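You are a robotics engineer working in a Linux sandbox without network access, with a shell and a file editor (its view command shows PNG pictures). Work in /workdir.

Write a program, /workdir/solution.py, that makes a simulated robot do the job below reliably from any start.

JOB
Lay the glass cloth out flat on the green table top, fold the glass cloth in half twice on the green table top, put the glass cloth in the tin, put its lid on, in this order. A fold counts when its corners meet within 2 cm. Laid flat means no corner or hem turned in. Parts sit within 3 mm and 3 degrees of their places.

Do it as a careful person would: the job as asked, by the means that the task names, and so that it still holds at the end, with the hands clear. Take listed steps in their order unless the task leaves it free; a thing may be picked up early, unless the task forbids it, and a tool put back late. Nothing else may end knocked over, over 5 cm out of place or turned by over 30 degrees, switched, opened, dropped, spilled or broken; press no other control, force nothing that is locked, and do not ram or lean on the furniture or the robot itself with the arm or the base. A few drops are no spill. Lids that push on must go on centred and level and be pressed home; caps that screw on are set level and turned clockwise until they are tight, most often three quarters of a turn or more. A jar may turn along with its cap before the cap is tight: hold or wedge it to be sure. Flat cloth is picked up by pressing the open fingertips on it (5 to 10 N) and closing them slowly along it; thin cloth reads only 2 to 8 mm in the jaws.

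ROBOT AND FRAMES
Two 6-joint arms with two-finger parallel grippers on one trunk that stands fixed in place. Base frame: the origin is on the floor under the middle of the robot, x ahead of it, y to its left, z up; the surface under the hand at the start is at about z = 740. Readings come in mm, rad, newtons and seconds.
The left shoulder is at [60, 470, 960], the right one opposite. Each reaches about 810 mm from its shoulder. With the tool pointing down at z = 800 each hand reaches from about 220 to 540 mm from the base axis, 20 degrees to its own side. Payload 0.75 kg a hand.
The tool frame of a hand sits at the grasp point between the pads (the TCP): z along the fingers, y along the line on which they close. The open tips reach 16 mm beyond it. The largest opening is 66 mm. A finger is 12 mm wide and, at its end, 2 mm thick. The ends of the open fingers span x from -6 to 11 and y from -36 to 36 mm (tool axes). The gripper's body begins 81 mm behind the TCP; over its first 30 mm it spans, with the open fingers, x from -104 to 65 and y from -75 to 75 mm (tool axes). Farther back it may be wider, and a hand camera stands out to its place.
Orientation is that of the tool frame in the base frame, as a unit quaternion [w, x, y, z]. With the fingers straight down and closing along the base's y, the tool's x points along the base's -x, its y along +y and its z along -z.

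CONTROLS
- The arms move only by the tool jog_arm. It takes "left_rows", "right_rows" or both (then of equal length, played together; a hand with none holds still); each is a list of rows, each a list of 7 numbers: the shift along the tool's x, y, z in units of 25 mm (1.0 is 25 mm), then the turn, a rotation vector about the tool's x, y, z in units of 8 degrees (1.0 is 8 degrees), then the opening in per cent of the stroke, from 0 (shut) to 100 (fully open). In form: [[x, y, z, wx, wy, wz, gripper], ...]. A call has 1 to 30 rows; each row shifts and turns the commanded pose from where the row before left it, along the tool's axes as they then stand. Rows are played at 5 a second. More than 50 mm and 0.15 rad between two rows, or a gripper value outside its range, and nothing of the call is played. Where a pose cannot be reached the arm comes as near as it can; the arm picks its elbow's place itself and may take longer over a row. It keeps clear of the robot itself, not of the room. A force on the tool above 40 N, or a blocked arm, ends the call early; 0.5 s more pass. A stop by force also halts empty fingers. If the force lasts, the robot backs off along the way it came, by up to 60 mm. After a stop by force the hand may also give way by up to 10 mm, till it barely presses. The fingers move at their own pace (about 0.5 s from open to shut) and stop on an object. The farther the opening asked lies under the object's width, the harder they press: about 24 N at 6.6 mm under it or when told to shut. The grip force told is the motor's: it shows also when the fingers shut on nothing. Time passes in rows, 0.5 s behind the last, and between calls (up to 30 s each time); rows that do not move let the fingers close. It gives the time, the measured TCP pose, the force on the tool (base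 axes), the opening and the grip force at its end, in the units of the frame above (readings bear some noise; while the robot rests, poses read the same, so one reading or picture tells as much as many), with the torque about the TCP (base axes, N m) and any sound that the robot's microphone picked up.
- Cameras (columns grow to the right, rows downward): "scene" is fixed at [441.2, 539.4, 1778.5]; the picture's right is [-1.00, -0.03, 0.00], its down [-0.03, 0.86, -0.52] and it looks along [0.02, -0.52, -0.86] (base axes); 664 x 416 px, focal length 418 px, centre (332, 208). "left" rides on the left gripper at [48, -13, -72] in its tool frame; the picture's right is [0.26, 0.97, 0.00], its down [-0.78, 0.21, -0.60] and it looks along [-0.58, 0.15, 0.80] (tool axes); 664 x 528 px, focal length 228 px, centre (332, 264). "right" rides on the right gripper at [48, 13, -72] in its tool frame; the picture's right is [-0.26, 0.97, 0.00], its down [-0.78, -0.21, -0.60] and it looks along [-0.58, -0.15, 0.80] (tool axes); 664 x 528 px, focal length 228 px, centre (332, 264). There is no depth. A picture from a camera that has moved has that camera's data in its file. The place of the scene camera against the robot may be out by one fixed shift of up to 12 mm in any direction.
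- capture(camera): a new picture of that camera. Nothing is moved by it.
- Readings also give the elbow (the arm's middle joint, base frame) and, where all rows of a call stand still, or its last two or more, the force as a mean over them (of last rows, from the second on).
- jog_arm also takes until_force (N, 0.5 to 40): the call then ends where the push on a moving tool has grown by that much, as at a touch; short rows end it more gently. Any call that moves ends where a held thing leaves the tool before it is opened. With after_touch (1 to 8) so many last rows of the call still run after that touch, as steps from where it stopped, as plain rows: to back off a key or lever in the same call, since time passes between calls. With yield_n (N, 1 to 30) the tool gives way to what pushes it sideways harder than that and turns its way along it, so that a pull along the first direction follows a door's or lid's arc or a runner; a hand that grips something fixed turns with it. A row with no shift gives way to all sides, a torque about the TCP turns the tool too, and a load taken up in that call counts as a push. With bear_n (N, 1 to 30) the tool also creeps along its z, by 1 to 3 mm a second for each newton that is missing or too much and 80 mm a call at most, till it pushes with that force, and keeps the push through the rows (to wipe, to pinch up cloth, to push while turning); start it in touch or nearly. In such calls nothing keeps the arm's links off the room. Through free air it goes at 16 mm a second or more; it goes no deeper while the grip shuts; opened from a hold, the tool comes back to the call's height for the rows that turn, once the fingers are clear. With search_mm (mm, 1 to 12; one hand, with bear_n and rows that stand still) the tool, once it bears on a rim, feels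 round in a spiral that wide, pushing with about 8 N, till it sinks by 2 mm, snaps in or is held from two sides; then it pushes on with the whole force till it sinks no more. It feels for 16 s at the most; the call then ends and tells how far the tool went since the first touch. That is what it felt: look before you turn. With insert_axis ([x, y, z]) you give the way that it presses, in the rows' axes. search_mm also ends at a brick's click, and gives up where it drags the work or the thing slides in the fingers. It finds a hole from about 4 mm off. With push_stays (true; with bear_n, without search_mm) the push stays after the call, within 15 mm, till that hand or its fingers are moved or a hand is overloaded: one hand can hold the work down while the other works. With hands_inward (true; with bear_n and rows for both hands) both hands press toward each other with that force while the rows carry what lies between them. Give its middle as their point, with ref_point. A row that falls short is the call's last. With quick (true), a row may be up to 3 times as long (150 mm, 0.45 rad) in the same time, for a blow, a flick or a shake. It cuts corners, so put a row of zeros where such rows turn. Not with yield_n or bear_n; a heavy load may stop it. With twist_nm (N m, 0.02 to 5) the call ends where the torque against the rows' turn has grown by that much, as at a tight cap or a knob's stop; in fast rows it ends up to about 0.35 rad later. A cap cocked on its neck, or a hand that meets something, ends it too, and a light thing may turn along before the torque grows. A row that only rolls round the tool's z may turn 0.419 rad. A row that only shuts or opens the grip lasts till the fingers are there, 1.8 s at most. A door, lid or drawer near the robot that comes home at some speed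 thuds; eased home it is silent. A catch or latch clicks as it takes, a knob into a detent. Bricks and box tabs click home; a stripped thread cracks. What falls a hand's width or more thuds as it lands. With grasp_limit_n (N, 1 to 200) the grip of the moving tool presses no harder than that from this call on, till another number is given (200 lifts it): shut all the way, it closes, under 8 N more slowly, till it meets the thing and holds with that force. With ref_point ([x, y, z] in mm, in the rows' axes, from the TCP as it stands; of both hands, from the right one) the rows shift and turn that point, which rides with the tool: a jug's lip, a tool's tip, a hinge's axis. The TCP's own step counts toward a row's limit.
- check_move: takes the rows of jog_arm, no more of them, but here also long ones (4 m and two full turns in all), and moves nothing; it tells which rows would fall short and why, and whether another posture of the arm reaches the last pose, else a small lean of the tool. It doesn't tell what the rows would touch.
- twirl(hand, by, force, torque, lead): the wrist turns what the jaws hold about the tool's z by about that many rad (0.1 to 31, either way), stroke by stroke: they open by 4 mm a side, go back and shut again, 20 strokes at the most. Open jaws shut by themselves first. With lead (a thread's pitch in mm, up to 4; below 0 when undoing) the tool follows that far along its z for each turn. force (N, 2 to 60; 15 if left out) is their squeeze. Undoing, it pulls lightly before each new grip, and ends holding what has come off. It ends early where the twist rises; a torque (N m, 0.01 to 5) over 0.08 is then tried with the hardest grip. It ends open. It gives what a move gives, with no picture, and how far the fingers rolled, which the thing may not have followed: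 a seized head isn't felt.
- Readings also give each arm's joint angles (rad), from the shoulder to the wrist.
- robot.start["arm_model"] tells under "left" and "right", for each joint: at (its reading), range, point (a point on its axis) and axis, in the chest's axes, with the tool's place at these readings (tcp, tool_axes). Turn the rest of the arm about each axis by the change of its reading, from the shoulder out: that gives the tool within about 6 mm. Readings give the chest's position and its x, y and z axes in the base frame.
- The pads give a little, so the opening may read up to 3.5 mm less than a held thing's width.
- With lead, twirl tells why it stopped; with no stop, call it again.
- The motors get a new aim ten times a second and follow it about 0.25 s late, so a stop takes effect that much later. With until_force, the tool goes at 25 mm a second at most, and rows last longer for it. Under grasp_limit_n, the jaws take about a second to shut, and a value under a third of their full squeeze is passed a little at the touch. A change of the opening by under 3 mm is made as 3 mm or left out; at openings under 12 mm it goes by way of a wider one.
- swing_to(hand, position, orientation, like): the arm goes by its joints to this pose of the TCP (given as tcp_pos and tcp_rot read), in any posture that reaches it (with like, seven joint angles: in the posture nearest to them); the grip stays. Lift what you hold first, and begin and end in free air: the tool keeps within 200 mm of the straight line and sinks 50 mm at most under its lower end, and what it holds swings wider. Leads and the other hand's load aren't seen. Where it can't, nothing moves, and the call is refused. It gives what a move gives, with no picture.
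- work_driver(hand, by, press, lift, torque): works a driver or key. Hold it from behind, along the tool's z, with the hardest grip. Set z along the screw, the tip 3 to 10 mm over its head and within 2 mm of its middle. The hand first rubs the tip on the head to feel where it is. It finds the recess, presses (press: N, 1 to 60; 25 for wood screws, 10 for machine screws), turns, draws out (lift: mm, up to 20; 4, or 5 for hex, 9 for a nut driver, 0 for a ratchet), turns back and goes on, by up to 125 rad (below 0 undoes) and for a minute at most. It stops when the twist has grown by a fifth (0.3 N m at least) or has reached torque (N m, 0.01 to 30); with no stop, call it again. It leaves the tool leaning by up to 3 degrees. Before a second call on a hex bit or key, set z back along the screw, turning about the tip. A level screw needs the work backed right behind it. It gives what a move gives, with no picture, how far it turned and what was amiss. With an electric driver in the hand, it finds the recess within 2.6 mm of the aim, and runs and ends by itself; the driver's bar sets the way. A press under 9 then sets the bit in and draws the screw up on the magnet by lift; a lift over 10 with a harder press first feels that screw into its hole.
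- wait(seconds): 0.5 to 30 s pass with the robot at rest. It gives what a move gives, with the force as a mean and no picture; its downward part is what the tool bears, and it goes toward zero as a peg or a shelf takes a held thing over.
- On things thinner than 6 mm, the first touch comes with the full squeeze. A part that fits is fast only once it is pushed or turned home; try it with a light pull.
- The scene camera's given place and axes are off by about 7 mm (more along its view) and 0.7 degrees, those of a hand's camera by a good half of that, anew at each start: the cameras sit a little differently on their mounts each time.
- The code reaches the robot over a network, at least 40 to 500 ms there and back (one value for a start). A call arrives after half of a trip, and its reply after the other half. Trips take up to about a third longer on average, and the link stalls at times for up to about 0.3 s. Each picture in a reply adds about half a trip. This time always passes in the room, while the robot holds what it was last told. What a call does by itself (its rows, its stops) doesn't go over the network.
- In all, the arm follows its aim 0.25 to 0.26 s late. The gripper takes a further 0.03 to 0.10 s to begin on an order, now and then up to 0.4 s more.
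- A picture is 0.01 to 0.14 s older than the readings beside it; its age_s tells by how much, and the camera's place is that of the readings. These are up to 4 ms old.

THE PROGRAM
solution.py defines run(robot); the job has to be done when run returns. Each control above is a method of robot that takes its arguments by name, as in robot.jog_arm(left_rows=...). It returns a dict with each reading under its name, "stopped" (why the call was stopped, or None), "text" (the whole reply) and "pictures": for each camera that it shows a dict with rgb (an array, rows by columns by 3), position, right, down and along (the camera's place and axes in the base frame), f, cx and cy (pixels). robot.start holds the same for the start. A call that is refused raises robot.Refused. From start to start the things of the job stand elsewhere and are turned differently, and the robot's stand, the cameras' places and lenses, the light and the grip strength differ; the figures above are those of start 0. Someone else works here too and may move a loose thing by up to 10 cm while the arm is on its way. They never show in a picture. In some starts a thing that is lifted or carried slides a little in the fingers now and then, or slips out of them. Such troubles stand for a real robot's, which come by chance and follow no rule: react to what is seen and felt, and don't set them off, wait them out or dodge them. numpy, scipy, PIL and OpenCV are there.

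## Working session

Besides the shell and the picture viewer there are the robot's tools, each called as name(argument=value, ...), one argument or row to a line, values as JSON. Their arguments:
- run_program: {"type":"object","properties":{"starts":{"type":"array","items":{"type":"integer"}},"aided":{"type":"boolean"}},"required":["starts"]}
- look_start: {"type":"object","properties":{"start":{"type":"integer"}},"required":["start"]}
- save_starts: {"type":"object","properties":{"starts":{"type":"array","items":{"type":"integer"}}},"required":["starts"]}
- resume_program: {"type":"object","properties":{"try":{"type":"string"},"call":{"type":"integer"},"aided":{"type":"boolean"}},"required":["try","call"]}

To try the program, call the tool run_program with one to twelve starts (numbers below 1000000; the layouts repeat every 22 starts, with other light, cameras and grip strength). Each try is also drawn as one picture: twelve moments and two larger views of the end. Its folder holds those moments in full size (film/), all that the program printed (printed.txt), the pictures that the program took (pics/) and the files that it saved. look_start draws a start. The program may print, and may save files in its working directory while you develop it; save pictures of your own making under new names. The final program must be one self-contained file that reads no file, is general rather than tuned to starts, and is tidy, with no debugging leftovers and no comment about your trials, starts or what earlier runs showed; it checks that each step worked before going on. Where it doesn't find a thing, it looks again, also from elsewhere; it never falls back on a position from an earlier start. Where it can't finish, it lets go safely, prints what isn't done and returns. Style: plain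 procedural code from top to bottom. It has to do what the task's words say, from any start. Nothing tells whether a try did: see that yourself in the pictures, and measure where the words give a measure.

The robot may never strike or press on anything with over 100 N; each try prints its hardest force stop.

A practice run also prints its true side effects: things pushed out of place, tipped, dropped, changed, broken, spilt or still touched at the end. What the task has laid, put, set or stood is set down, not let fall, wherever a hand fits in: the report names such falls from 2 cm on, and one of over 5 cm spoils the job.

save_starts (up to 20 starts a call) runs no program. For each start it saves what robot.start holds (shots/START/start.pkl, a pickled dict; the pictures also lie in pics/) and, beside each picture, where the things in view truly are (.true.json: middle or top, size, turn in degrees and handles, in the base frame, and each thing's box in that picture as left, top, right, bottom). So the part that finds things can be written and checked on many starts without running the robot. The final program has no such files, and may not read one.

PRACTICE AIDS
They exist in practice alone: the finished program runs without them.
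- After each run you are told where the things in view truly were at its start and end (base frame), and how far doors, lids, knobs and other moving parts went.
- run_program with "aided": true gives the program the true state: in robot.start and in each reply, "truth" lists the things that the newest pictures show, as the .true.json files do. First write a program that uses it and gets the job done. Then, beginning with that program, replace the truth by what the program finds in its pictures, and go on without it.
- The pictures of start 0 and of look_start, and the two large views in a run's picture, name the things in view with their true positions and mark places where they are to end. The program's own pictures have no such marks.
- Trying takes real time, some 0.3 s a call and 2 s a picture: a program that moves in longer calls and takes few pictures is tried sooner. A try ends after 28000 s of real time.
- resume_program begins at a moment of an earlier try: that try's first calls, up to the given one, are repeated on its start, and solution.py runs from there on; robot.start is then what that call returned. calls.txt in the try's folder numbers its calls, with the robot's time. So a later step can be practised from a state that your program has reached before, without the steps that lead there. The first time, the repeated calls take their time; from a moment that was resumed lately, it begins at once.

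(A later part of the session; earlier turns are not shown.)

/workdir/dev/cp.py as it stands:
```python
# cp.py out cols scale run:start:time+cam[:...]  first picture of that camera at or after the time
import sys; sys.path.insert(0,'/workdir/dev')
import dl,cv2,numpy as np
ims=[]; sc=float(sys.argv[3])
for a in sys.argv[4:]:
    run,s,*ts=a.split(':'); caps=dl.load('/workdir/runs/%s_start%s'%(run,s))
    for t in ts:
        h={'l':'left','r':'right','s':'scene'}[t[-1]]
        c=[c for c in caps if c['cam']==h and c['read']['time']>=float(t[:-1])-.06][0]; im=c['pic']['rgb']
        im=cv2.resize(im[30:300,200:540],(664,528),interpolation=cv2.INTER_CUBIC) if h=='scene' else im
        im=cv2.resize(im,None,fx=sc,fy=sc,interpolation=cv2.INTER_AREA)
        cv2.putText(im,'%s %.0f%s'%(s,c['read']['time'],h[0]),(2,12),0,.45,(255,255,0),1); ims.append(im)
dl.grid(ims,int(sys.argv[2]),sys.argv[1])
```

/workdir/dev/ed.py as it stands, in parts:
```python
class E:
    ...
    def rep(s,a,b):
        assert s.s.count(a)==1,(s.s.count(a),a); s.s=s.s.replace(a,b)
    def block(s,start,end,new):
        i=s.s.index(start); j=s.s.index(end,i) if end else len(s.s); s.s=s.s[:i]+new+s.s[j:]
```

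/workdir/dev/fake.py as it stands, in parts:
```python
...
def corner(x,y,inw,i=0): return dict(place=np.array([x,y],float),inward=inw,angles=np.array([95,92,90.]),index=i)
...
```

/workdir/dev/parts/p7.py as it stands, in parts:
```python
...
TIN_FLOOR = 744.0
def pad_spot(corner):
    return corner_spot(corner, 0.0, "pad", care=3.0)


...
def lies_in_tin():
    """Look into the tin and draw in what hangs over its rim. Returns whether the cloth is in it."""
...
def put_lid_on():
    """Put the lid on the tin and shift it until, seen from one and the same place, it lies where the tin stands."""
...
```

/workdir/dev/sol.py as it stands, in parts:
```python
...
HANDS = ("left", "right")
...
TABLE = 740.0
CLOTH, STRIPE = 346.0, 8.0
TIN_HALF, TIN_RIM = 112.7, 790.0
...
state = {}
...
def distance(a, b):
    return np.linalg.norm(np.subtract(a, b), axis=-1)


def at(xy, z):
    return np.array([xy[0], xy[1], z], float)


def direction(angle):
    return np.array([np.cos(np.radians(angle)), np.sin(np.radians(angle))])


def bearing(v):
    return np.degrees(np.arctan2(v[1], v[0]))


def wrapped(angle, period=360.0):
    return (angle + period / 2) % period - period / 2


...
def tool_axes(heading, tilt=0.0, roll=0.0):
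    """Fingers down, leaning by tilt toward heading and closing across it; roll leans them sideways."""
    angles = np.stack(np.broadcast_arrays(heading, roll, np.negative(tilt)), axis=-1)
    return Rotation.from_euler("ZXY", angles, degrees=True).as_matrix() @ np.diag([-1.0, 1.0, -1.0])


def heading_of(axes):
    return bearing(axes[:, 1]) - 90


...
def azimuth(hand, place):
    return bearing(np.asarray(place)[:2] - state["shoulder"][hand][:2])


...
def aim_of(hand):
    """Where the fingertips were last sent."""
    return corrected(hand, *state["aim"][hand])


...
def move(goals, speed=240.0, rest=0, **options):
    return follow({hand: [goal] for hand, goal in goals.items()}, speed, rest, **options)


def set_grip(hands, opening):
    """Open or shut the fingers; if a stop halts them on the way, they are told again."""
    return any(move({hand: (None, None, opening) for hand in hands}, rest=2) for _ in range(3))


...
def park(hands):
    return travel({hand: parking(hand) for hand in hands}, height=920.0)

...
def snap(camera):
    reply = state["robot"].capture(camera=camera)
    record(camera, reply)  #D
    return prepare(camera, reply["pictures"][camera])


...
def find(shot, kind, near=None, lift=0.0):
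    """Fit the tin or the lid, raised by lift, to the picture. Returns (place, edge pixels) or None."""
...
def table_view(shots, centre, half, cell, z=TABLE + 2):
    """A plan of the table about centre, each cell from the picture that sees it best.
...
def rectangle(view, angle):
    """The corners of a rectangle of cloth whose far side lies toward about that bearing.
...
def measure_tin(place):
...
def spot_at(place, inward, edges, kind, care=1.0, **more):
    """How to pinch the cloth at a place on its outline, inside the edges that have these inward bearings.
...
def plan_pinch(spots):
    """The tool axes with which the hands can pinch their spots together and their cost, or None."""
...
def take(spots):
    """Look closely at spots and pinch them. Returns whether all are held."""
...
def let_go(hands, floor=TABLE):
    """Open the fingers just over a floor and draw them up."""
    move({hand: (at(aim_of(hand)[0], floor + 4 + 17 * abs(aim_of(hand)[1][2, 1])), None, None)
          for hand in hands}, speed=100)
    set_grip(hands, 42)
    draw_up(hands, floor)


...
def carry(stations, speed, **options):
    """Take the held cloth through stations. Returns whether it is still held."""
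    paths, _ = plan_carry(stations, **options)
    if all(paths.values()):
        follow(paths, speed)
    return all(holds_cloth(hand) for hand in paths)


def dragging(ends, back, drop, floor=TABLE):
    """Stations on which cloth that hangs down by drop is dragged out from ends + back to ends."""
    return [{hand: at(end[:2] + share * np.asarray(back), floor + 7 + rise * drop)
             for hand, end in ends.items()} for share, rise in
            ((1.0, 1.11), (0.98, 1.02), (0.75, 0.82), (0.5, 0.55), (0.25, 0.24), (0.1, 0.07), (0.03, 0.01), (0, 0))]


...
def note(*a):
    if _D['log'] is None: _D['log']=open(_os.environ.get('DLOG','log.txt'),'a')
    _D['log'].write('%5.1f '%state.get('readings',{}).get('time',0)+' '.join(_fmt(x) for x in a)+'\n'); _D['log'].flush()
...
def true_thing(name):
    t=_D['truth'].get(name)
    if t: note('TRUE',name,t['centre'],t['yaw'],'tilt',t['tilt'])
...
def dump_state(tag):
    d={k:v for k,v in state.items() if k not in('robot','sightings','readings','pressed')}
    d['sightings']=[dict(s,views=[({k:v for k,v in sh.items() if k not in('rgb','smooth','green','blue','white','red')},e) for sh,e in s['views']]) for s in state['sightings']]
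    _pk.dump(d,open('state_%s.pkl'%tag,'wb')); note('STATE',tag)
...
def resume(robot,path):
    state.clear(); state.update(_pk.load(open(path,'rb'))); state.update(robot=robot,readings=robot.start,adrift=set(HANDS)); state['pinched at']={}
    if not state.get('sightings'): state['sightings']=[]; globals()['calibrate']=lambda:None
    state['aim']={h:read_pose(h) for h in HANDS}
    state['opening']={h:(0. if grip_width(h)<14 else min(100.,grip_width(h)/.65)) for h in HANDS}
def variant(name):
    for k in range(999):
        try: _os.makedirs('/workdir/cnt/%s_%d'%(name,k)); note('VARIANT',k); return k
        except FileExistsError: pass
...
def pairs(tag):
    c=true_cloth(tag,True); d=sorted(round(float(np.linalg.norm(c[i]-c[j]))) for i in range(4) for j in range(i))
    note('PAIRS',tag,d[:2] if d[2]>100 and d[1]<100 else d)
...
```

View /workdir/view/out.png

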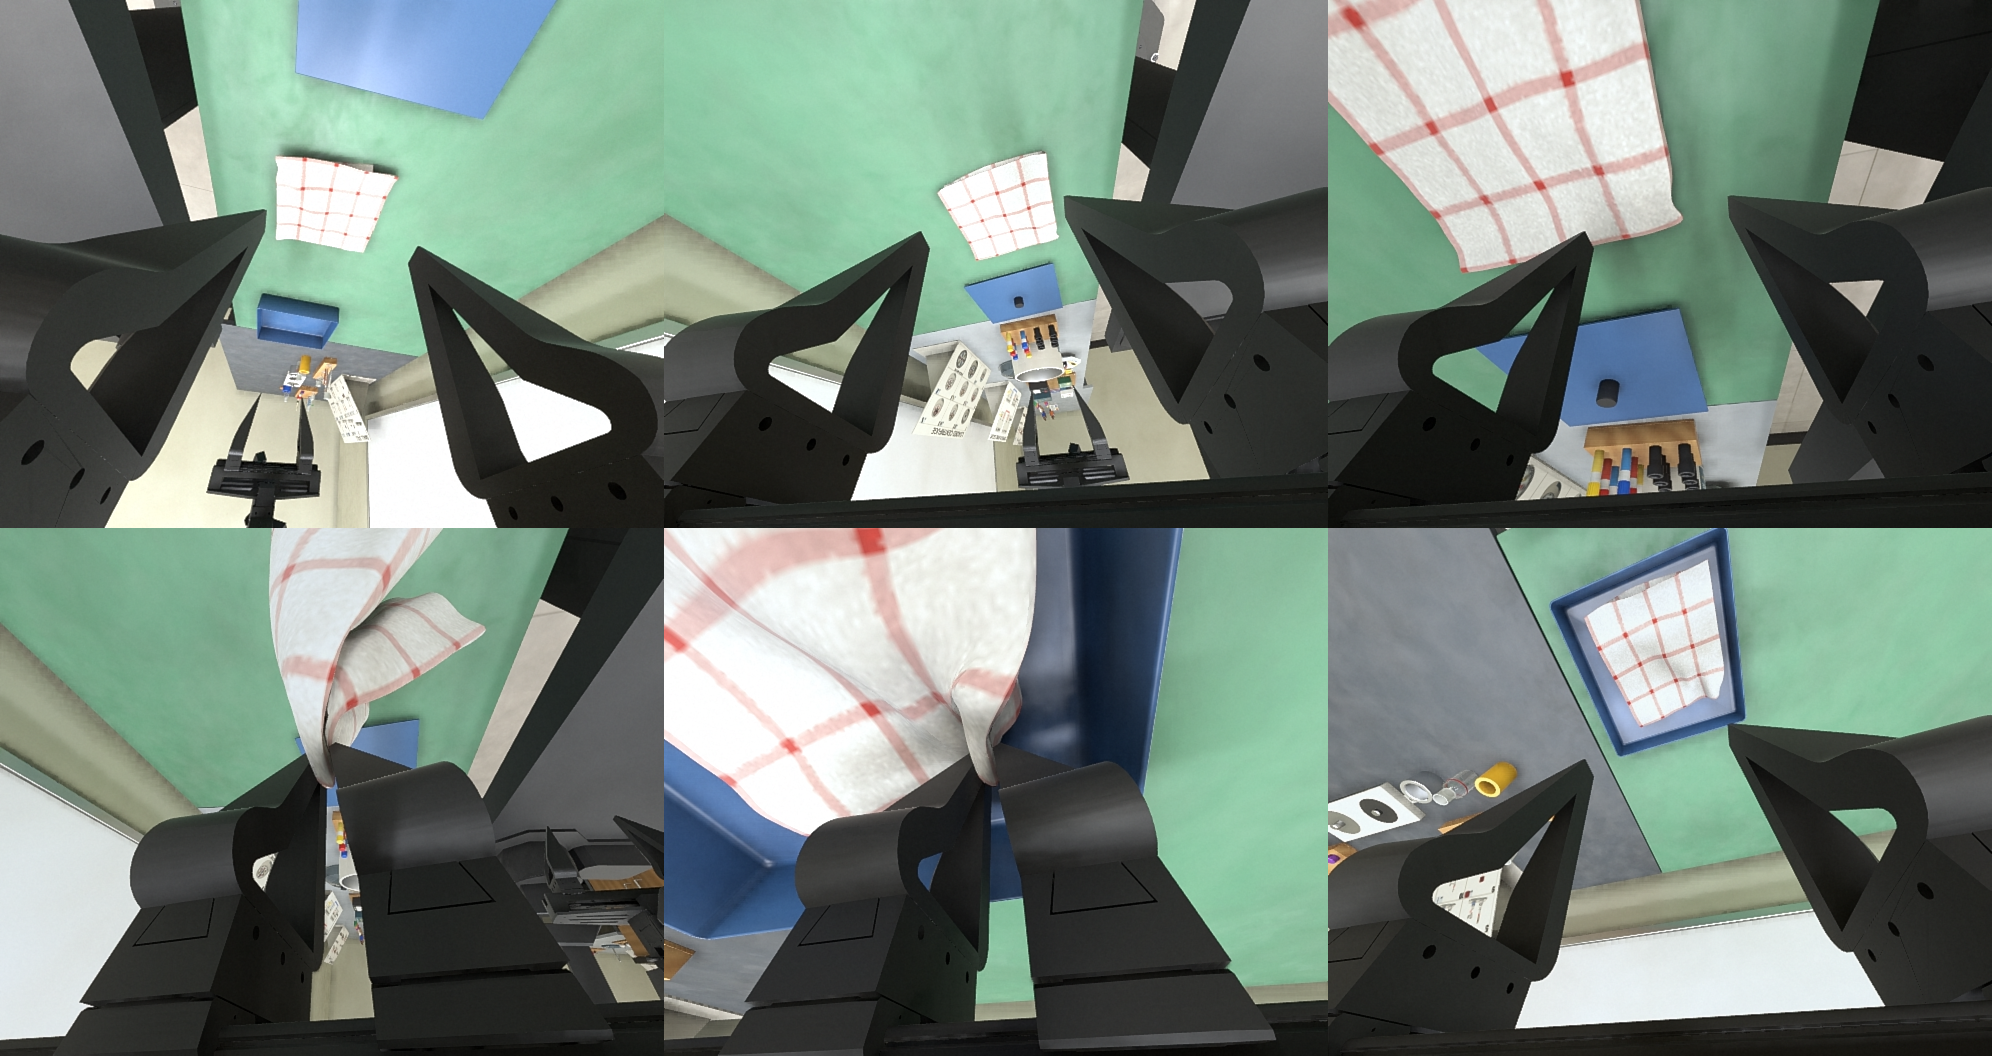

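```bash
cd /workdir; sed -n '214,222p' runs/033_start9/calls.txt
PYTHONPATH=dev python3 - <<'E'
from ed import E
with E('p7') as e:
    e.block('def pad_spot(corner):','def lies_in_tin():','''def pad_spot(corners):
    """The spot in the middle of the folded cloth's spine, which is its near side; the fingers close across it."""
    near_left, near_right = (corner["place"] for corner in corners[:2])
    inward = bearing(near_left - near_right) - 90
    return dict(spot_at((near_left + near_right) / 2, inward, [inward], "pad", care=3.0), heading=inward + 90)


def lay_in_tin(spot, depth=CLOTH / 2, diagonal=0):
    """Lift the folded cloth by its spine, lower its hems into the tin and drag it out over the floor.

    Returns whether it got as far as the tin.
    """
    park(["left"])
    measure_tin(state["tin"])
    if not take({"right": spot}):
        return False
    tip, axes = aim_of("right")
    drop = depth - spot["inset"] - spot["opening"] / 2 + 8
    high = TIN_RIM + depth + 25
    pairs("PADTAKEN"); snap("right")  #D
    if not carry([{"right": at(tip[:2] + share * drop * direction(spot["inward"]), z)}
                  for share, z in ((0.1, TABLE + 45), (0.6, TABLE + 0.75 * drop), (0.9, TABLE + drop), (1, high))],
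                 110, upright=False):
        return False
    pairs("PADHANG"); snap("right")  #D
    grip = heading_of(axes) - spot["inward"] - 180
    for _ in range(3):
        tin = state["tin"]
        way = min(tin[2] + diagonal + 90 * np.arange(4),
                  key=lambda way: abs(wrapped(way + grip - azimuth("right", tin)))
                  + abs(wrapped(way - spot["inward"] - 180)))
        end = tin[:2] + (depth / 2 - spot["inset"]) * direction(way)
        stations = dragging({"right": end}, -(drop + 3) * direction(way), drop, TIN_FLOOR + 3)
        above = at(stations[0]["right"][:2] + 15 * direction(way), high)
        move({"right": (above, tool_axes(way + grip), None)}, speed=130, rest=3)
        found = find(snap("right"), "tin", tin)
        if not found or distance(found[0][:2], tin[:2]) < 12:
            break
        state["tin"] = found[0]
    pairs("OVERTIN")  #D
    carry([{"right": at(above, TIN_FLOOR + drop + 35)}] + stations, 110, upright=False)
    pairs("INTIN"); snap("right")  #D
    let_go(["right"], TIN_FLOOR + 6, 26)
    return True


''')
with E('p5') as e:
    e.rep('def let_go(hands, floor=TABLE):','def let_go(hands, floor=TABLE, opening=42):')
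    e.rep('    set_grip(hands, 42)\n','    set_grip(hands, opening)\n')
    e.rep('"pad": (4, 48.0, -12.0, 20.0)','"pad": (4, 44.0, -12.0, 17.0)')
with E('p9') as e:
    e.rep('''            state["done"], closed = 2, pad[1 if first[1] > 0 else 0]
            if not plan_pinch({"right": pad_spot(closed)}):''','''            state["done"] = 2
            if not plan_pinch({"right": pad_spot(pad)}):''')
    e.rep('lay_in_tin(closed)','lay_in_tin(pad_spot(pad))')
E
cat dev/ed.py; sed -n 1,12p dev/parts/p7.py; grep -n "def lies_in_tin" dev/parts/p7.py
cat > dev/x16.py <<'E'
def run(robot):
    resume(robot,'/workdir/runs/033_start9/state_pad.pkl')
    v=variant('x16'); note('WALL',_tm.strftime('%H:%M:%S'))
    view=table_view([snap(c) for c in HANDS+('scene',)],np.array([405.,-50]),330,1.5)
    pad=rectangle(view,0)
    if v%3==0: ok=lay_in_tin(pad_spot(pad))
    else:
        c=pad[0] if v%3==1 else pad[2]
        spot=dict(spot_at(c['place']+c['missing']*direction(c['inward']),c['inward'],[c['inward']],'pad',care=3.),heading=c['inward']+90)
        if v%3==2: spot.update(opening=56.,inset=26.)
        else: spot.update(opening=50.,inset=22.)
        ok=lay_in_tin(spot,CLOTH/2**.5,45)
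    lies_in_tin(); dump_state('tin'); note('WALL',_tm.strftime('%H:%M:%S'))
    if v==0:
        put_lid_on(); park(HANDS); pairs("FINAL"); true_thing("tin"); true_thing("tin lid")
E
dev/build.sh dev/x16.py; cat /tmp/t9.py | head -60
```

```text
214 324.2 s capture
215 324.8 s capture
216 325.4 s capture
217 328.0 s jog_arm
218 331.5 s jog_arm
219 331.9 s capture
220 335.9 s jog_arm
221 336.3 s capture
222 338.1 s jog_arm
class E:
    def __init__(s,name): s.p='/workdir/dev/'+(name if '/' in name or '.' in name else 'parts/%s.py'%name); s.s=open(s.p).read()
    def __enter__(s): return s
    def __exit__(s,t,*a):
        if t is None: open(s.p,'w').write(s.s)
    def rep(s,a,b):
        assert s.s.count(a)==1,(s.s.count(a),a); s.s=s.s.replace(a,b)
    def block(s,start,end,new):
        i=s.s.index(start); j=s.s.index(end,i) if end else len(s.s); s.s=s.s[:i]+new+s.s[j:]

# ---------------------------------------------------------------- into the tin

TIN_FLOOR = 744.0


def pad_spot(corners):
    """The spot in the middle of the folded cloth's spine, which is its near side; the fingers close across it."""
    near_left, near_right = (corner["place"] for corner in corners[:2])
    inward = bearing(near_left - near_right) - 90
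    return dict(spot_at((near_left + near_right) / 2, inward, [inward], "pad", care=3.0), heading=inward + 90)

53:def lies_in_tin():
import sys,os,time; sys.path.insert(0,'/workdir/dev')
import fake, sol as S, numpy as np
from fake import *
op,ol,oc=S.pinch,S.let_go,S.carry
def pin(spots,axes):
    f.held=2.5; op(spots,axes); f.report('pinch')
def lg(h,*a):
    f.report('end'); ol(h,*a)
def ca(st,sp,**k):
    c=S.plan_carry(st,**k)[1]; r=oc(st,sp,**k)
    if c/len(st)>110 or f.bad or f.mingap<15: f.report('c %.0f'%(c/len(st)))
    return r
S.pinch,S.let_go,S.carry=pin,lg,ca; S.measure_tin=lambda *a:None; S.pairs=S.draw=S.dump_state=S.true_thing=lambda *a:None
S.note=lambda *a:print(*a) if a[0]=='lay double' else None
S.to_middle_line=lambda *a:np.zeros(2); S.table_view=lambda *a:None; S.redness=lambda *a:np.zeros(3)
def R(c,a,l,w):
    v=rect(-l/2,l/2,-w/2,w/2); v['outline']=v['outline']@S.about_z(a)[:2,:2].T+c; v['centre']=np.array(c); return v
def prep(y0):
    global f
    f=setup(y0); S.state.update(failed=[],hung=0,pulls=0,done=0); S.state['pinched at']={}; print('==',y0)
    S.find=lambda s,k,n=None,l=0:(n,)
    S.state['lid']=np.array([590.,y0+370,0]); return f
if __name__=='__main__':
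  for y0 in (-135,-85,-35,65,165):
    prep(y0); a,b=S.plan_folds()
    c=S.fold(S.middle_spots(None,S.rectangle(R([427,S.state['middle']],0,350,350),0),"sheet"),a); S.park(S.HANDS)
    st=S.rectangle(R(c,a[1],165,350),a[1]-np.sign(a[1])*90)
    c=S.fold(S.middle_spots(None,st,"strip"),b); print(c); S.park(S.HANDS)
    if c is not None: print(S.lay_in_tin(S.rectangle(R(c,0,160,165),0)[1 if a[1]>0 else 0]))
```

```bash
cd /workdir; sed -i 's/print(S.lay_in_tin(S.rectangle(R(c,0,160,165),0)\[1 if a\[1\]>0 else 0\]))/print(S.lay_in_tin(S.pad_spot(S.rectangle(R(c,0,175,175),0))))/' /tmp/t9.py; cp /tmp/t9.py dev/t9.py; cd /tmp; python3 /workdir/dev/t9.py 2>&1 | cut -c1-200 | tail -60
```

```text
== -135
pinch    t 13 gap 47 bad 0  (427 75 752) hd -90 tl -0 ro 0 | (427 -251 752) hd 90 tl -0 ro 0
lay double {'left': array([572.9,  73.8, 945. ]), 'right': array([ 572.9, -252.2,  945. ])} [320. -40.] -22.0 326.0000066217274 0.0
end      t 22 gap 42 bad 0  (381 111 747) hd -112 tl 5 ro -0 | (259 -191 747) hd 68 tl -10 ro 0
pinch    t 42 gap 31 bad 0  (334 -47 752) hd -22 tl 36 ro 0 | (457 -94 752) hd -22 tl -4 ro -0
lay double {'left': array([515. ,  15.5, 945. ]), 'right': array([ 515. , -115.5,  945. ])} [320. -50.] 0.0 131.02693673756136 0.0
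end      t 50 gap 39 bad 0  (320 16 747) hd -81 tl 35 ro 0 | (320 -116 747) hd -91 tl -10 ro 0
[401.5 -50. ]
pinch    t 74 gap 43 bad 0  (150 200 930) hd -70 tl -0 ro 0 | (331 -50 752) hd 90 tl -0 ro 0
end      t 86 gap 147 bad 0  (150 200 930) hd -70 tl -0 ro 0 | (340 -480 754) hd 90 tl -0 ro 0
True
== -85
pinch    t 13 gap 48 bad 0  (427 121 752) hd -90 tl -0 ro 0 | (427 -205 752) hd 90 tl -0 ro 0
lay double {'left': array([572.9,  73.8, 945. ]), 'right': array([ 572.9, -252.2,  945. ])} [320. -40.] -22.0 326.0000015302301 0.0
end      t 22 gap 42 bad 0  (381 111 747) hd -112 tl 5 ro 0 | (259 -191 747) hd 68 tl -10 ro 0
pinch    t 42 gap 31 bad 0  (334 -47 752) hd -22 tl 36 ro 0 | (457 -94 752) hd -22 tl -4 ro -0
lay double {'left': array([515. ,  15.5, 945. ]), 'right': array([ 515. , -115.5,  945. ])} [320. -50.] 0.0 131.02693673756144 0.0
end      t 50 gap 39 bad 0  (320 16 747) hd -81 tl 35 ro 0 | (320 -116 747) hd -91 tl -10 ro 0
[401.5 -50. ]
pinch    t 73 gap 43 bad 0  (150 200 930) hd -70 tl -0 ro 0 | (331 -50 752) hd 90 tl -0 ro 0
end      t 86 gap 147 bad 0  (150 200 930) hd -70 tl -0 ro 0 | (340 -430 754) hd 90 tl -0 ro 0
True
== -35
pinch    t 13 gap 48 bad 0  (427 163 752) hd -90 tl -0 ro 0 | (427 -163 752) hd 90 tl -0 ro 0
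lay double {'left': array([572.9, 252.2, 945. ]), 'right': array([572.9, -73.8, 945. ])} [320.  40.] 22.0 326.0 0.0
end      t 22 gap 42 bad 0  (259 191 747) hd -68 tl -10 ro 0 | (381 -111 747) hd 112 tl 5 ro 0
pinch    t 42 gap 40 bad 0  (457 94 752) hd 22 tl -4 ro 0 | (334 47 752) hd 22 tl 36 ro 0
lay double {'left': array([515. ,  15.5, 945. ]), 'right': array([ 515. , -115.5,  945. ])} [320. -50.] 0.0 131.02693673756136 0.0
end      t 50 gap 39 bad 0  (320 16 747) hd 91 tl -20 ro 0 | (320 -116 747) hd 91 tl 30 ro 0
[401.5 -50. ]
pinch    t 74 gap 41 bad 0  (150 200 930) hd -70 tl -0 ro 0 | (331 -50 752) hd 90 tl -0 ro 0
end      t 85 gap 147 bad 0  (150 200 930) hd -70 tl -0 ro 0 | (340 -380 754) hd 90 tl -0 ro 0
True
== 65
pinch    t 13 gap 48 bad 0  (427 196 752) hd -90 tl -0 ro 0 | (427 -130 752) hd 90 tl -0 ro 0
lay double {'left': array([572.9, 252.2, 945. ]), 'right': array([572.9, -73.8, 945. ])} [320.  40.] 22.0 326.0000009462283 0.0
end      t 22 gap 42 bad 0  (259 191 747) hd -68 tl -10 ro 0 | (381 -111 747) hd 112 tl 5 ro -0
pinch    t 42 gap 40 bad 0  (457 94 752) hd 22 tl -4 ro 0 | (334 47 752) hd 22 tl 36 ro 0
lay double {'left': array([515. ,  28.2, 945. ]), 'right': array([ 515. , -102.8,  945. ])} [320.  -37.3] 0.0 131.02693673756127 0.0
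end      t 51 gap 36 bad 0  (320 28 747) hd 91 tl -35 ro 0 | (320 -103 747) hd 91 tl 20 ro 0
[401.5 -37.3]
pinch    t 74 gap 36 bad 0  (150 200 930) hd -70 tl -0 ro 0 | (331 -37 752) hd 90 tl -0 ro 0
end      t 85 gap 138 bad 0  (150 200 930) hd -70 tl -0 ro 0 | (340 -280 754) hd 90 tl -0 ro 0
True
== 165
pinch    t 13 gap 58 bad 0  (427 301 752) hd -90 tl -0 ro 0 | (427 -25 752) hd 90 tl 4 ro 0
lay double {'left': array([572.9, 319.9, 945. ]), 'right': array([572.9,  -6.1, 945. ])} [320.  107.7] 22.0 326.0000158536678 0.0
end      t 22 gap 48 bad 0  (259 259 747) hd -68 tl -5 ro 0 | (381 -43 747) hd 112 tl 5 ro 0
pinch    t 42 gap 40 bad 0  (457 162 752) hd 22 tl -4 ro 0 | (334 115 752) hd 22 tl 36 ro 0
lay double {'left': array([515. , 128.2, 945. ]), 'right': array([515. ,  -2.8, 945. ])} [320.   62.7] 0.0 131.02761001161008 0.0
end      t 51 gap 36 bad 0  (320 128 747) hd 81 tl -35 ro 0 | (320 -3 747) hd 81 tl 20 ro 0
[401.5  62.7]
pinch    t 74 gap 36 bad 0  (150 200 930) hd -70 tl -0 ro 0 | (331 63 752) hd 90 tl 12 ro 0
end      t 86 gap 104 bad 0  (150 200 930) hd -70 tl -0 ro 0 | (340 -180 754) hd 90 tl -0 ro 0
True
```

resume_program(
  try="033_start9",
  call=216,
  aided=true,
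)

```text
start 9: the program crashed; ended at 676 s after 213 calls; force stops 13, the hardest at 54 N; side effects: none; picture: runs/034_start9/film.png
truly, at the start (base frame, mm): glass cloth middle [476.0, -150.0, 759.0], its own corners [[386.0, -132.0, 741.0], [399.0, -252.0, 741.0], [546.0, -132.0, 741.0], [444.0, -41.0, 741.0]], 24% lying open; green table top top [570.0, -135.0, 740.0], turned 90.0 degrees; tin top [410.0, -480.0, 744.0], turned -90.0 degrees; tin lid middle [408.0, 161.0, 757.0], turned -57.0 degrees; tin middle [410.0, -480.0, 765.0], turned -90.0 degrees
truly, at the end (base frame, mm): glass cloth middle [375.0, -475.0, 757.0], its own corners [[521.0, -529.0, 745.0], [316.0, -376.0, 753.0], [424.0, -561.0, 745.0], [431.0, -552.0, 745.0]], 31% lying open; green table top top [570.0, -135.0, 740.0], turned 90.0 degrees; tin top [411.0, -453.0, 744.0], turned -89.0 degrees; tin lid middle [412.0, -487.0, 804.0], turned -88.0 degrees; tin middle [411.0, -453.0, 765.0], turned -89.0 degrees; tube sleeve middle [363.0, 429.0, 775.0], turned -90.0 degrees; tube sleeve middle [411.0, 429.0, 775.0], turned -90.0 degrees; tube sleeve middle [363.0, 475.0, 775.0], turned -90.0 degrees; tube sleeve middle [411.0, 475.0, 775.0], turned -90.0 degrees; blue sample tube middle [459.0, 429.0, 785.0], turned -90.0 degrees; tube sleeve middle [363.0, 521.0, 775.0], turned -90.0 degrees; lagging sleeve middle [500.0, -848.0, 772.0], turned -90.0 degrees; fractionating column middle [605.0, -833.0, 820.0], turned -90.0 degrees; centrifuge tube rack middle [435.0, 475.0, 755.0], turned -90.0 degrees; red sample tube middle [459.0, 475.0, 785.0], turned -90.0 degrees; tube sleeve middle [411.0, 521.0, 775.0], turned -90.0 degrees
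Traceback (most recent call last):
  File "solution.py", line 1865, in run
    put_lid_on(); park(HANDS); pairs("FINAL"); true_thing("tin"); true_thing("tin lid")
    ~~~~~~~~~~^^
  File "solution.py", line 1691, in put_lid_on
    seated = move_lid(lid, lift, tin)
  File "solution.py", line 1653, in move_lid
    hovered = take_knob("right", lid, lift)
  File "solution.py", line 849, in take_knob
    raise Unfinished("the lid's knob cannot be gripped")
<run_path>.Unfinished: the lid's knob cannot be gripped
```

```bash
cd /workdir; grep -v '^ *[0-9.]*   \.' runs/034_start9/log.txt | cut -c1-230; cat runs/034_start9/printed.txt
```

```text
325.4 VARIANT 0
325.4 WALL 01:34:32
335.4 find right tin (0.24 [405.3 -483.3 0.47]) 148
335.4 TRUE tin (410.0 -480.0 765.0) -90.0 tilt 0
339.8 corner right [317.2 -54.4] ()
344.1 landing right=[-0.05 -4.1 11.9]
346.2 pressed right=([0.67 1.08 4.2] 16.4)
351.7 closed right=([5.6 2.41 5.1] 11.0 0.00)
353.0 TRUE PADTAKEN open 0.25 top 767.0 ((500 -108 744) (496 -106 743) (490 -118 741) (493 -113 754))
353.0 PAIRS PADTAKEN (5 13 13 14 14 14)
358.1 TRUE PADHANG open 0.10 top 974.0 ((509 -100 743) (490 -52 741) (487 -83 780) (538 -69 804))
358.1 PAIRS PADHANG (46 50 52 58 74 81)
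364.1 find right tin (0.28 [407.9 -482.5 90.5]) 119
364.1 TRUE OVERTIN open 0.25 top 987.0 ((530 -402 743) (389 -308 743) (450 -528 800) (496 -515 816))
364.1 PAIRS OVERTIN (50 139 160 169 235 244)
369.7 TRUE INTIN open 0.35 top 804.0 ((524 -429 741) (371 -311 743) (469 -534 747) (483 -523 746))
369.7 PAIRS INTIN (18 103 119 193 240 244)
378.7 find right tin (0.27 [405.3 -483.0 0.44]) 122
378.7 TRUE tin (410.0 -480.0 765.0) -90.0 tilt 0
378.7 TRUE TIN open 0.35 top 806.0 ((524 -430 741) (371 -311 743) (471 -536 745) (485 -524 745))
378.7 PAIRS TIN (18 102 119 194 242 246)
378.7 in tin 157.4 0.32
388.7 pressed right=([1.45 0.60 6.6] 13.4)
395.0 find right tin (0.31 [405.2 -483.3 0.48]) 128
395.0 TRUE tin (410.0 -480.0 765.0) -90.0 tilt 0
395.0 TRUE TIN open 0.40 top 795.0 ((531 -511 741) (337 -335 754) (425 -587 745) (439 -575 745))
395.0 PAIRS TIN (18 112 130 261 262 267)
395.0 in tin 134.5 0.38
405.0 pressed right=([-2.39 -0.23 5.2] 13.1)
410.9 find right tin (0.54 [405.2 -483.0 0.40]) 141
410.9 TRUE tin (410.0 -480.0 765.0) -90.0 tilt 0
410.9 TRUE TIN open 0.35 top 795.0 ((553 -511 780) (325 -403 757) (419 -586 745) (423 -581 746))
410.9 PAIRS TIN (6 152 157 203 206 253)
410.9 in tin 139.7 0.32
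420.8 pressed right=([-1.21 1.23 4.6] 14.4)
426.6 find right tin (0.49 [405.3 -482.7 0.38]) 121
426.6 TRUE tin (410.0 -480.0 765.0) -90.0 tilt 0
426.6 TRUE TIN open 0.30 top 788.0 ((515 -553 745) (318 -402 753) (418 -589 746) (426 -580 746))
426.6 PAIRS TIN (12 93)
426.6 in tin 108.0 0.26
426.6 STATE tin
426.6 WALL 01:39:23
431.5 knob scene [403.7 -474.5 -0.04] 1.03
431.5 knob scene [436.6 250.7 3.7] 0.24
431.5 find scene lid (0.47 [436.6 250.7 3.7]) 148
435.0 find left lid (0.09 [437.7 251.1 4.1]) 149
435.0 TRUE tin lid (437.0 253.0 757.0) -86.0 tilt 0
447.4 find left lid (0.54 [340.8 -4.3 0.06]) 145
447.4 TRUE tin lid (340.0 -4.0 757.0) -90.0 tilt 0
453.7 find right tin (0.59 [405.1 -483.2 0.40]) 149
453.7 TRUE tin (410.0 -480.0 765.0) -90.0 tilt 0
456.0 TRUE tin (410.0 -480.0 765.0) -90.0 tilt 0
456.0 TRUE tin lid (340.0 -4.0 757.0) -90.0 tilt 0
456.0 above tin [405.6 -483.0 0.46 1.22] [0.11 0.19 0.27] 602
460.4 find right lid (0.70 [337.5 -6.9 0.30]) 131
460.4 TRUE tin lid (340.0 -4.0 757.0) -90.0 tilt 0
467.4 TRUE tin (410.0 -480.0 765.0) -90.0 tilt 0
467.4 TRUE tin lid (340.0 -3.0 757.0) -90.0 tilt 0
467.4 above lid [336.7 -5.1 -0.06 1.08] [0.13 0.26 0.47] 575
475.4 lowered 12 [1.19 -0.47 4.1] -0.36 0.62 0.05
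478.0 lowered 0 [0.23 -1.14 -4.2] 0.07 0.39 11.1
480.5 lowered 0 [0.63 0.13 -2.36] -0.07 0.36 13.7
486.6 TRUE tin (410.0 -480.0 765.0) -90.0 tilt 0
486.6 TRUE tin lid (402.0 -480.0 799.0) -90.0 tilt 0
486.6 above lid [397.4 -482.9 0.26 41.1] [0.07 0.15 0.45] 592
486.6 LID ([-8.2 0.05 -0.20] 39.9)
489.2 find right lid (0.69 [398.9 -482.5 89.9]) 129
489.2 TRUE tin lid (402.0 -480.0 799.0) -90.0 tilt 0
495.0 TRUE tin (410.0 -480.0 765.0) -90.0 tilt 0
495.0 TRUE tin lid (402.0 -480.0 799.0) -90.0 tilt 0
495.0 above lid [400.1 -482.6 89.8 41.0] [0.05 0.10 0.22] 351
498.4 lowered 12 [3.2 -1.21 4.5] -0.23 0.41 0.33
500.8 lowered 0 [-0.99 0.78 -0.64] -0.10 0.47 2.18
503.5 lowered 0 [-1.16 -0.48 -4.1] -0.22 0.32 12.3
505.9 lowered 0 [-1.39 -2.59 -2.66] 0.47 0.57 15.8
508.5 lowered 0 [0.67 1.30 0.19] 0.03 0.26 21.1
514.0 TRUE tin (407.0 -475.0 765.0) -89.0 tilt 0
514.0 TRUE tin lid (411.0 -474.0 803.0) -89.0 tilt 2
514.0 above lid [405.9 -477.8 1.51 48.5] [0.48 1.63 1.95] 599
514.0 LID ([0.38 5.2 1.05] 47.2)
516.7 find right lid (3.7 [404.1 -475.1 2.45]) 127
516.7 TRUE tin lid (411.0 -474.0 803.0) -89.0 tilt 2
523.0 TRUE tin (408.0 -473.0 765.0) -89.0 tilt 0
523.0 TRUE tin lid (413.0 -472.0 803.0) -89.0 tilt 2
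523.0 above lid [421.8 -470.6 2.61 41.0] [0.07 0.23 0.58] 349
526.4 lowered 12 [0.76 -0.24 5.8] -0.04 0.38 0.05
528.8 lowered 0 [1.15 -0.89 -4.5] -0.26 0.46 11.2
531.4 lowered 0 [-1.31 -0.47 -0.74] 0.10 0.19 12.0
534.0 lowered 0 [-0.35 0.61 -0.85] 0.22 0.35 11.8
539.7 TRUE tin (410.0 -464.0 765.0) -90.0 tilt 0
539.7 TRUE tin lid (397.0 -472.0 803.0) -90.0 tilt 2
539.7 above lid [394.3 -472.1 0.49 49.6] [0.30 3.8 4.5] 580
539.7 LID ([-11.2 10.9 0.03] 48.4)
542.5 find right lid (2.89 [392.5 -470.8 1.40]) 127
542.5 TRUE tin lid (397.0 -472.0 803.0) -90.0 tilt 2
547.2 TRUE tin (410.0 -461.0 765.0) -90.0 tilt 0
547.2 TRUE tin lid (399.0 -468.0 803.0) -90.0 tilt 2
547.2 above lid [400.5 -468.1 -2.17 41.0] [0.30 0.53 0.93] 305
550.4 lowered 12 [2.32 -1.51 4.1] -0.25 0.56 0.23
552.9 lowered 0 [-0.64 -0.11 -4.6] -0.24 0.41 10.3
555.4 lowered 0 [-0.46 -0.83 -4.0] 0.45 0.52 24.1
557.8 lowered 0 [-1.07 -0.20 -4.1] 0.22 0.36 30.4
560.3 LOST stopped in row 8 (right hand): the force on the tool passed its limit at 40 N (the readings are from after the stop); the commanded pose is now the measured one ((right [404.6 -480.7 817.2] [402.5 -485.8 804.6])) (right
560.3 lowered 0 [-2.43 -2.37 -4.6] -0.11 0.73 34.5
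565.8 TRUE tin (411.0 -461.0 765.0) -90.0 tilt 0
565.8 TRUE tin lid (405.0 -478.0 807.0) -86.0 tilt 0
565.8 above lid [401.5 -467.5 1.08 48.1] [0.77 2.25 4.1] 573
565.8 LID ([-4.0 15.4 0.62] 46.9)
569.5 find right lid (2.26 [404.3 -466.3 0.40]) 145
569.5 TRUE tin lid (405.0 -478.0 807.0) -86.0 tilt 0
576.5 TRUE tin (410.0 -458.0 765.0) -90.0 tilt 0
576.5 TRUE tin lid (407.0 -465.0 803.0) -89.0 tilt 2
576.5 above lid [402.5 -464.3 -1.02 41.0] [0.31 0.48 0.80] 297
579.9 lowered 12 [2.82 -2.25 3.4] 0.17 0.96 -0.61
582.4 lowered 0 [-1.47 0.40 -4.5] 0.08 0.33 10.5
584.8 lowered 0 [0.13 0.59 -3.8] 0.08 0.33 18.7
587.6 lowered 0 [-2.15 -0.95 -4.3] -0.38 0.44 25.8
590.0 LOST stopped in row 8 (right hand): the force on the tool passed its limit at 43 N (the readings are from after the stop); the commanded pose is now the measured one ((right [418.5 -482.3 817.1] [416.7 -485.9 804.0])) (right
590.0 lowered 0 [-1.13 -1.24 -4.7] 0.20 0.40 34.0
595.5 TRUE tin (409.0 -457.0 765.0) -89.0 tilt 0
595.5 TRUE tin lid (414.0 -484.0 807.0) -88.0 tilt 0
595.5 above lid [413.8 -474.4 1.42 79.1] [1.07 5.6 10.8] 530
595.5 LID ([8.3 8.6 0.96] 77.9)
599.2 find right lid (1.12 [414.3 -462.6 0.76]) 119
599.2 TRUE tin lid (414.0 -484.0 807.0) -88.0 tilt 0
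605.7 LOST stopped in row 1 (right hand): the force on the tool passed its limit at 40 N (the readings are from after the stop); the commanded pose is now the measured one ((right [421.7 -458.8 810.4] [422.1 -450.8 809.4])) (right
607.4 TRUE tin (410.0 -451.0 765.0) -89.0 tilt 0
607.4 TRUE tin lid (418.0 -458.0 799.0) -89.0 tilt 0
607.4 above lid [413.9 -457.5 1.11 41.0] [0.05 0.11 0.16] 305
610.7 lowered 12 [-3.4 0.64 -6.2] -0.36 0.95 -0.51
613.3 lowered 0 [-2.02 -0.06 -7.3] -0.40 1.41 16.8
615.8 lowered 0 [1.51 -0.99 -4.1] 0.65 1.38 17.8
618.3 LOST stopped in row 8 (right hand): the force on the tool passed its limit at 44 N (the readings are from after the stop); the commanded pose is now the measured one ((right [413.4 -472.5 817.2] [409.8 -473.3 797.6])) (right
618.3 lowered 0 [-0.03 -0.24 -7.5] 0.06 1.13 32.8
620.8 LOST stopped in row 8 (right hand): the force on the tool passed its limit at 43 N (the readings are from after the stop); the commanded pose is now the measured one ((right [413.7 -469.6 814.1] [409.7 -473.6 793.6])) (right
620.8 lowered 0 [-0.35 -3.1 -4.4] 0.07 1.01 36.7
626.2 TRUE tin (409.0 -452.0 765.0) -89.0 tilt 0
626.2 TRUE tin lid (409.0 -482.0 804.0) -88.0 tilt 2
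626.2 above lid [404.7 -486.8 2.02 46.2] [0.20 0.58 0.73] 421
626.2 LID ([-0.90 -3.9 1.57] 45.0)
629.9 find right lid (2.87 [404.0 -458.4 1.16]) 133
629.9 TRUE tin lid (409.0 -482.0 804.0) -88.0 tilt 2
631.9 find right lid (1.91 [404.5 -457.7 1.14]) 140
631.9 TRUE tin lid (409.0 -482.0 804.0) -88.0 tilt 2
634.3 LOST stopped in row 3 (right hand): the force on the tool passed its limit at 42 N (the readings are from after the stop); the commanded pose is now the measured one ((right [414.0 -457.6 836.9] [410.5 -455.4 822.3])) (right
635.7 LOST stopped in row 2 (right hand): the force on the tool passed its limit at 46 N (the readings are from after the stop); the commanded pose is now the measured one ((right [415.9 -457.9 837.1] [410.4 -455.5 814.3])) (right
643.1 find right lid (1.60 [406.7 -458.2 1.28]) 120
643.1 TRUE tin lid (412.0 -483.0 804.0) -88.0 tilt 2
645.6 LOST stopped in row 3 (right hand): the force on the tool passed its limit at 46 N (the readings are from after the stop); the commanded pose is now the measured one ((right [415.2 -456.1 837.3] [412.7 -456.0 822.3])) (right
647.1 LOST stopped in row 2 (right hand): the force on the tool passed its limit at 54 N (the readings are from after the stop); the commanded pose is now the measured one ((right [417.8 -456.0 837.1] [412.8 -456.2 814.3])) (right
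655.0 find right lid (1.92 [406.9 -457.9 1.23]) 112
655.0 TRUE tin lid (412.0 -485.0 804.0) -88.0 tilt 2
657.4 LOST stopped in row 3 (right hand): the force on the tool passed its limit at 45 N (the readings are from after the stop); the commanded pose is now the measured one ((right [412.7 -455.2 836.8] [412.9 -455.7 822.3])) (right
658.9 LOST stopped in row 2 (right hand): the force on the tool passed its limit at 40 N (the readings are from after the stop); the commanded pose is now the measured one ((right [418.2 -454.9 837.1] [412.8 -455.8 814.3])) (right
666.4 find right lid (1.75 [406.8 -458.0 1.20]) 112
666.4 TRUE tin lid (412.0 -486.0 804.0) -88.0 tilt 2
668.8 LOST stopped in row 3 (right hand): the force on the tool passed its limit at 40 N (the readings are from after the stop); the commanded pose is now the measured one ((right [411.6 -454.8 836.6] [412.8 -455.8 822.3])) (right
670.4 LOST stopped in row 2 (right hand): the force on the tool passed its limit at 40 N (the readings are from after the stop); the commanded pose is now the measured one ((right [415.8 -454.5 837.1] [412.8 -455.8 814.3])) (right
Traceback (most recent call last):
  File "solution.py", line 1865, in run
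    put_lid_on(); park(HANDS); pairs("FINAL"); true_thing("tin"); true_thing("tin lid")
    ~~~~~~~~~~^^
  File "solution.py", line 1691, in put_lid_on
    seated = move_lid(lid, lift, tin)
  File "solution.py", line 1653, in move_lid
    hovered = take_knob("right", lid, lift)
  File "solution.py", line 849, in take_knob
    raise Unfinished("the lid's knob cannot be gripped")
<run_path>.Unfinished: the lid's knob cannot be gripped
```

View /workdir/runs/034_start9/film.png

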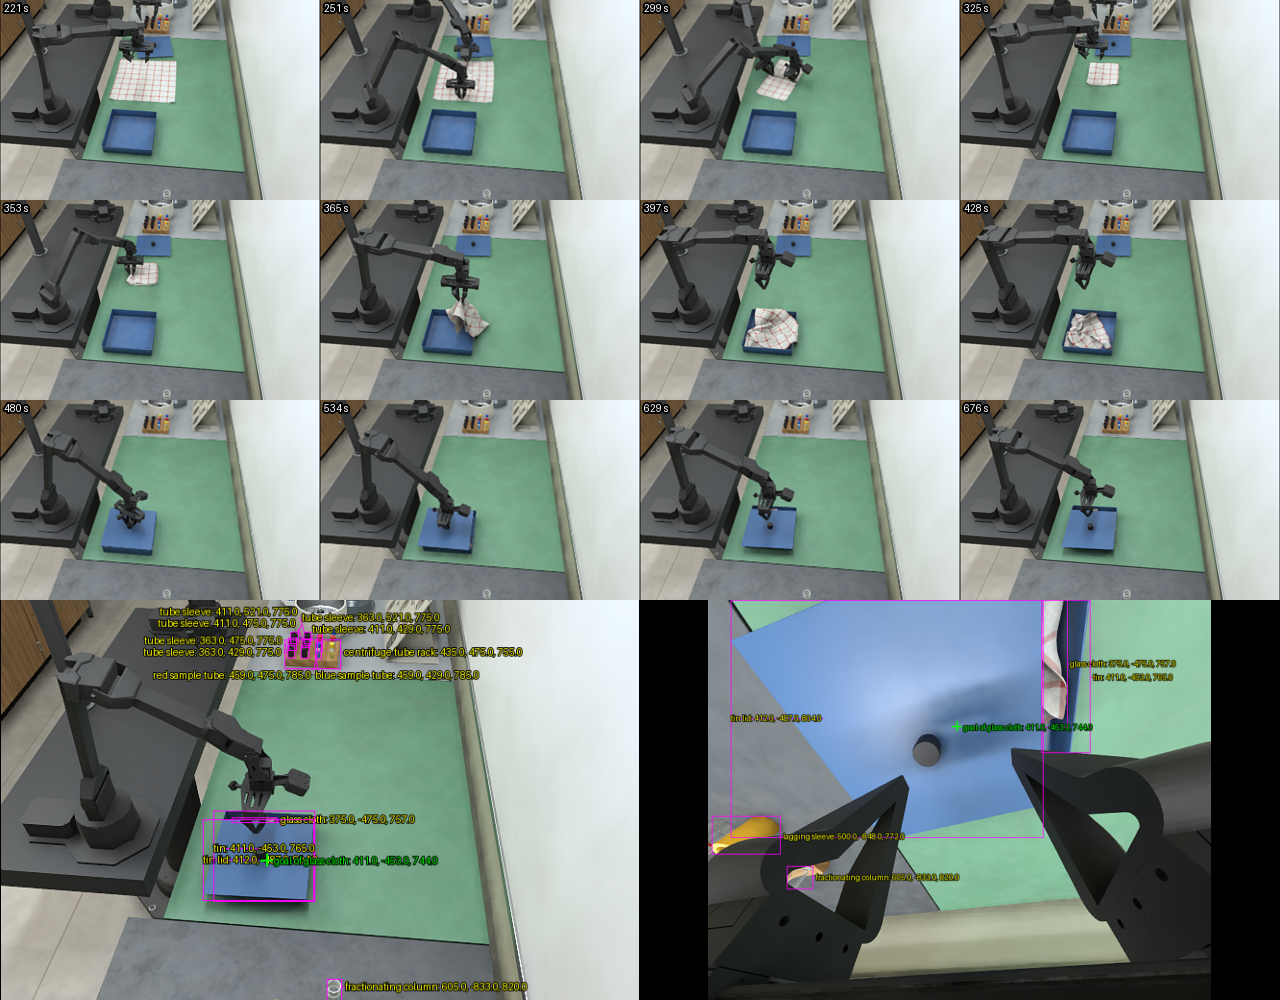

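```bash
cd /workdir; awk '$1>=344 && $1<=359 || $1>=453 && $1<=515' runs/034_start9/log.txt | grep '  \.' | cut -c1-170; python3 dev/cp.py view/out.png 3 0.8 034:9:339r:346r:353r:358r:456r:467r
```

```text
344.1   . r [337.6 -57.6 751.9] lag [-3.1 -4.5 -7.1] hd 92 tl -1 ro 1 F [-3.0 -2.40 1.40] g 43.7 w357
346.2   . r [341.3 -52.0 744.2] lag [3.3 5.0 10.0] hd 93 tl 1 ro -1 F [-0.40 -0.50 18.8] g 43.0 w366
348.8   . r [346.7 -52.5 744.4] lag [8.7 4.5 11.2] hd 92 tl 1 ro -1 F [1.40 0.90 16.3] g 23.8 w382
350.0   . r [344.8 -52.0 744.6] lag [6.8 5.0 11.4] hd 92 tl 1 ro -1 F [1.80 2.20 16.8] g 16.1 w392
351.7   . r [343.2 -51.1 745.1] lag [5.2 5.9 11.9] hd 93 tl 1 ro -1 F [-0.90 -1.70 16.9] g 11.0 w405
353.0   . r [339.2 -56.9 745.9] lag [-1.45 -3.8 -6.1] hd 93 tl -0 ro 0 F [-0.90 -1.50 4.0] g 10.1 w417
358.1   . r [482.0 -50.5 959.4] lag [-0.49 -3.7 -28.6] hd 93 tl 13 ro -8 F [-0.70 0.30 -2.90] g 9.6 w450
453.7   . r [414.8 -483.0 1072.6] lag [-2.32 0.13 -8.0] hd -2 tl -1 ro -0 F [-4.7 -0.20 -3.3] g 66.0 w646
456.0   . r [413.7 -483.6 1072.9] lag [-3.2 0.02 -7.8] hd -2 tl -1 ro 0 F [-4.3 -0.20 -2.70] g 66.0 w650
460.4   . r [342.2 -5.6 843.5] lag [1.37 -1.24 -5.5] hd 58 tl -1 ro -0 F [0.40 0.80 1.10] g 66.0 w656
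462.3   . r [338.1 -10.2 759.7] lag [0.59 -3.2 -5.3] hd 59 tl -1 ro -0 F [1.60 1.00 1.90] g 66.0 w659
463.4   . r [335.9 -10.7 753.9] lag [-0.99 -7.0 -8.4] hd 59 tl -1 ro -0 F [-4.1 -7.0 3.4] g 66.0 w660
464.5   . r [336.8 -8.1 754.1] lag [-1.65 -8.1 -11.3] hd 59 tl -2 ro -0 F [-3.6 -7.4 2.10] g 66.0 w661
465.5   . r [337.6 -5.9 756.8] lag [-1.58 -7.1 -11.6] hd 59 tl -2 ro -0 F [-4.9 -6.1 2.20] g 66.0 w663
467.4   . r [338.1 -4.7 756.5] lag [-1.05 -5.9 -11.8] hd 59 tl -1 ro -0 F [-1.00 -5.2 0.90] g 25.2 w665
472.9   . r [398.6 -482.2 814.1] lag [-8.3 0.42 -10.4] hd 59 tl -2 ro 1 F [-2.60 0.20 -3.5] g 25.2 w674
475.4   . r [405.8 -482.1 804.4] lag [-1.19 0.47 -4.1] hd 59 tl -2 ro 0 F [1.10 0.20 0.90] g 25.2 w678
478.0   . r [406.7 -481.5 800.7] lag [-1.42 1.62 0.07] hd 60 tl -1 ro 0 F [-2.40 0.30 12.6] g 25.2 w684
480.5   . r [406.3 -482.7 798.9] lag [-2.04 1.49 2.23] hd 59 tl -2 ro 0 F [-3.8 1.50 16.6] g 25.2 w688
482.1   . r [405.9 -485.3 793.2] lag [-2.48 -1.08 -3.5] hd 59 tl -1 ro 0 F [-0.60 -0.20 1.50] g 65.3 w692
483.6   . r [399.7 -486.2 861.7] lag [-8.7 -1.99 -14.9] hd 59 tl -3 ro 1 F [-0.20 -0.40 -1.80] g 65.3 w693
486.6   . r [415.5 -484.7 1068.2] lag [-1.33 -1.07 -12.4] hd -2 tl -2 ro -0 F [-3.7 -0.10 -2.30] g 65.3 w695
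489.2   . r [395.2 -482.8 889.8] lag [-2.16 0.12 -0.20] hd -2 tl -0 ro 0 F [0.60 -0.30 2.30] g 65.3 w698
491.3   . r [395.6 -483.0 803.2] lag [-3.4 -0.50 -2.80] hd -2 tl -1 ro -0 F [-0.40 -0.10 2.20] g 65.3 w702
492.3   . r [393.2 -482.8 793.9] lag [-9.1 -0.81 -6.9] hd -2 tl -1 ro 0 F [-3.4 -0.40 1.00] g 65.3 w703
493.4   . r [398.5 -482.8 797.7] lag [-9.6 -1.08 -7.3] hd -2 tl -1 ro -0 F [-3.8 -0.90 0.50] g 65.3 w704
495.0   . r [398.8 -482.4 798.0] lag [-9.2 -0.72 -6.9] hd -3 tl -1 ro -0 F [-4.0 -0.30 -0.80] g 25.4 w706
498.4   . r [402.7 -481.2 804.5] lag [-3.2 1.21 -4.5] hd -2 tl -2 ro -0 F [0.80 -0.20 1.10] g 25.4 w714
500.8   . r [406.9 -483.2 797.6] lag [-2.17 0.43 -3.8] hd -2 tl -2 ro -0 F [0.10 1.40 3.6] g 25.4 w720
503.5   . r [407.0 -481.9 801.1] lag [-1.01 0.91 0.31] hd -2 tl -1 ro -0 F [-3.9 1.10 14.5] g 25.4 w727
505.9   . r [407.3 -479.8 799.6] lag [0.38 3.5 2.85] hd -2 tl -1 ro 0 F [-2.80 1.30 16.6] g 25.4 w732
508.5   . r [405.2 -483.7 796.8] lag [-0.28 2.20 2.66] hd -2 tl -1 ro -0 F [-7.7 2.60 22.7] g 25.4 w739
510.1   . r [408.0 -495.2 797.1] lag [2.55 -9.3 2.98] hd -3 tl -1 ro -0 F [-6.0 -4.5 21.5] g 64.3 w743
511.7   . r [397.6 -487.2 859.6] lag [-7.9 -1.29 -14.6] hd -3 tl -3 ro -0 F [-0.10 -0.50 -1.50] g 65.5 w744
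514.0   . r [414.4 -484.1 1068.8] lag [-2.45 -0.48 -11.8] hd -2 tl -2 ro -0 F [0.50 -0.40 -0.70] g 65.5 w746
```

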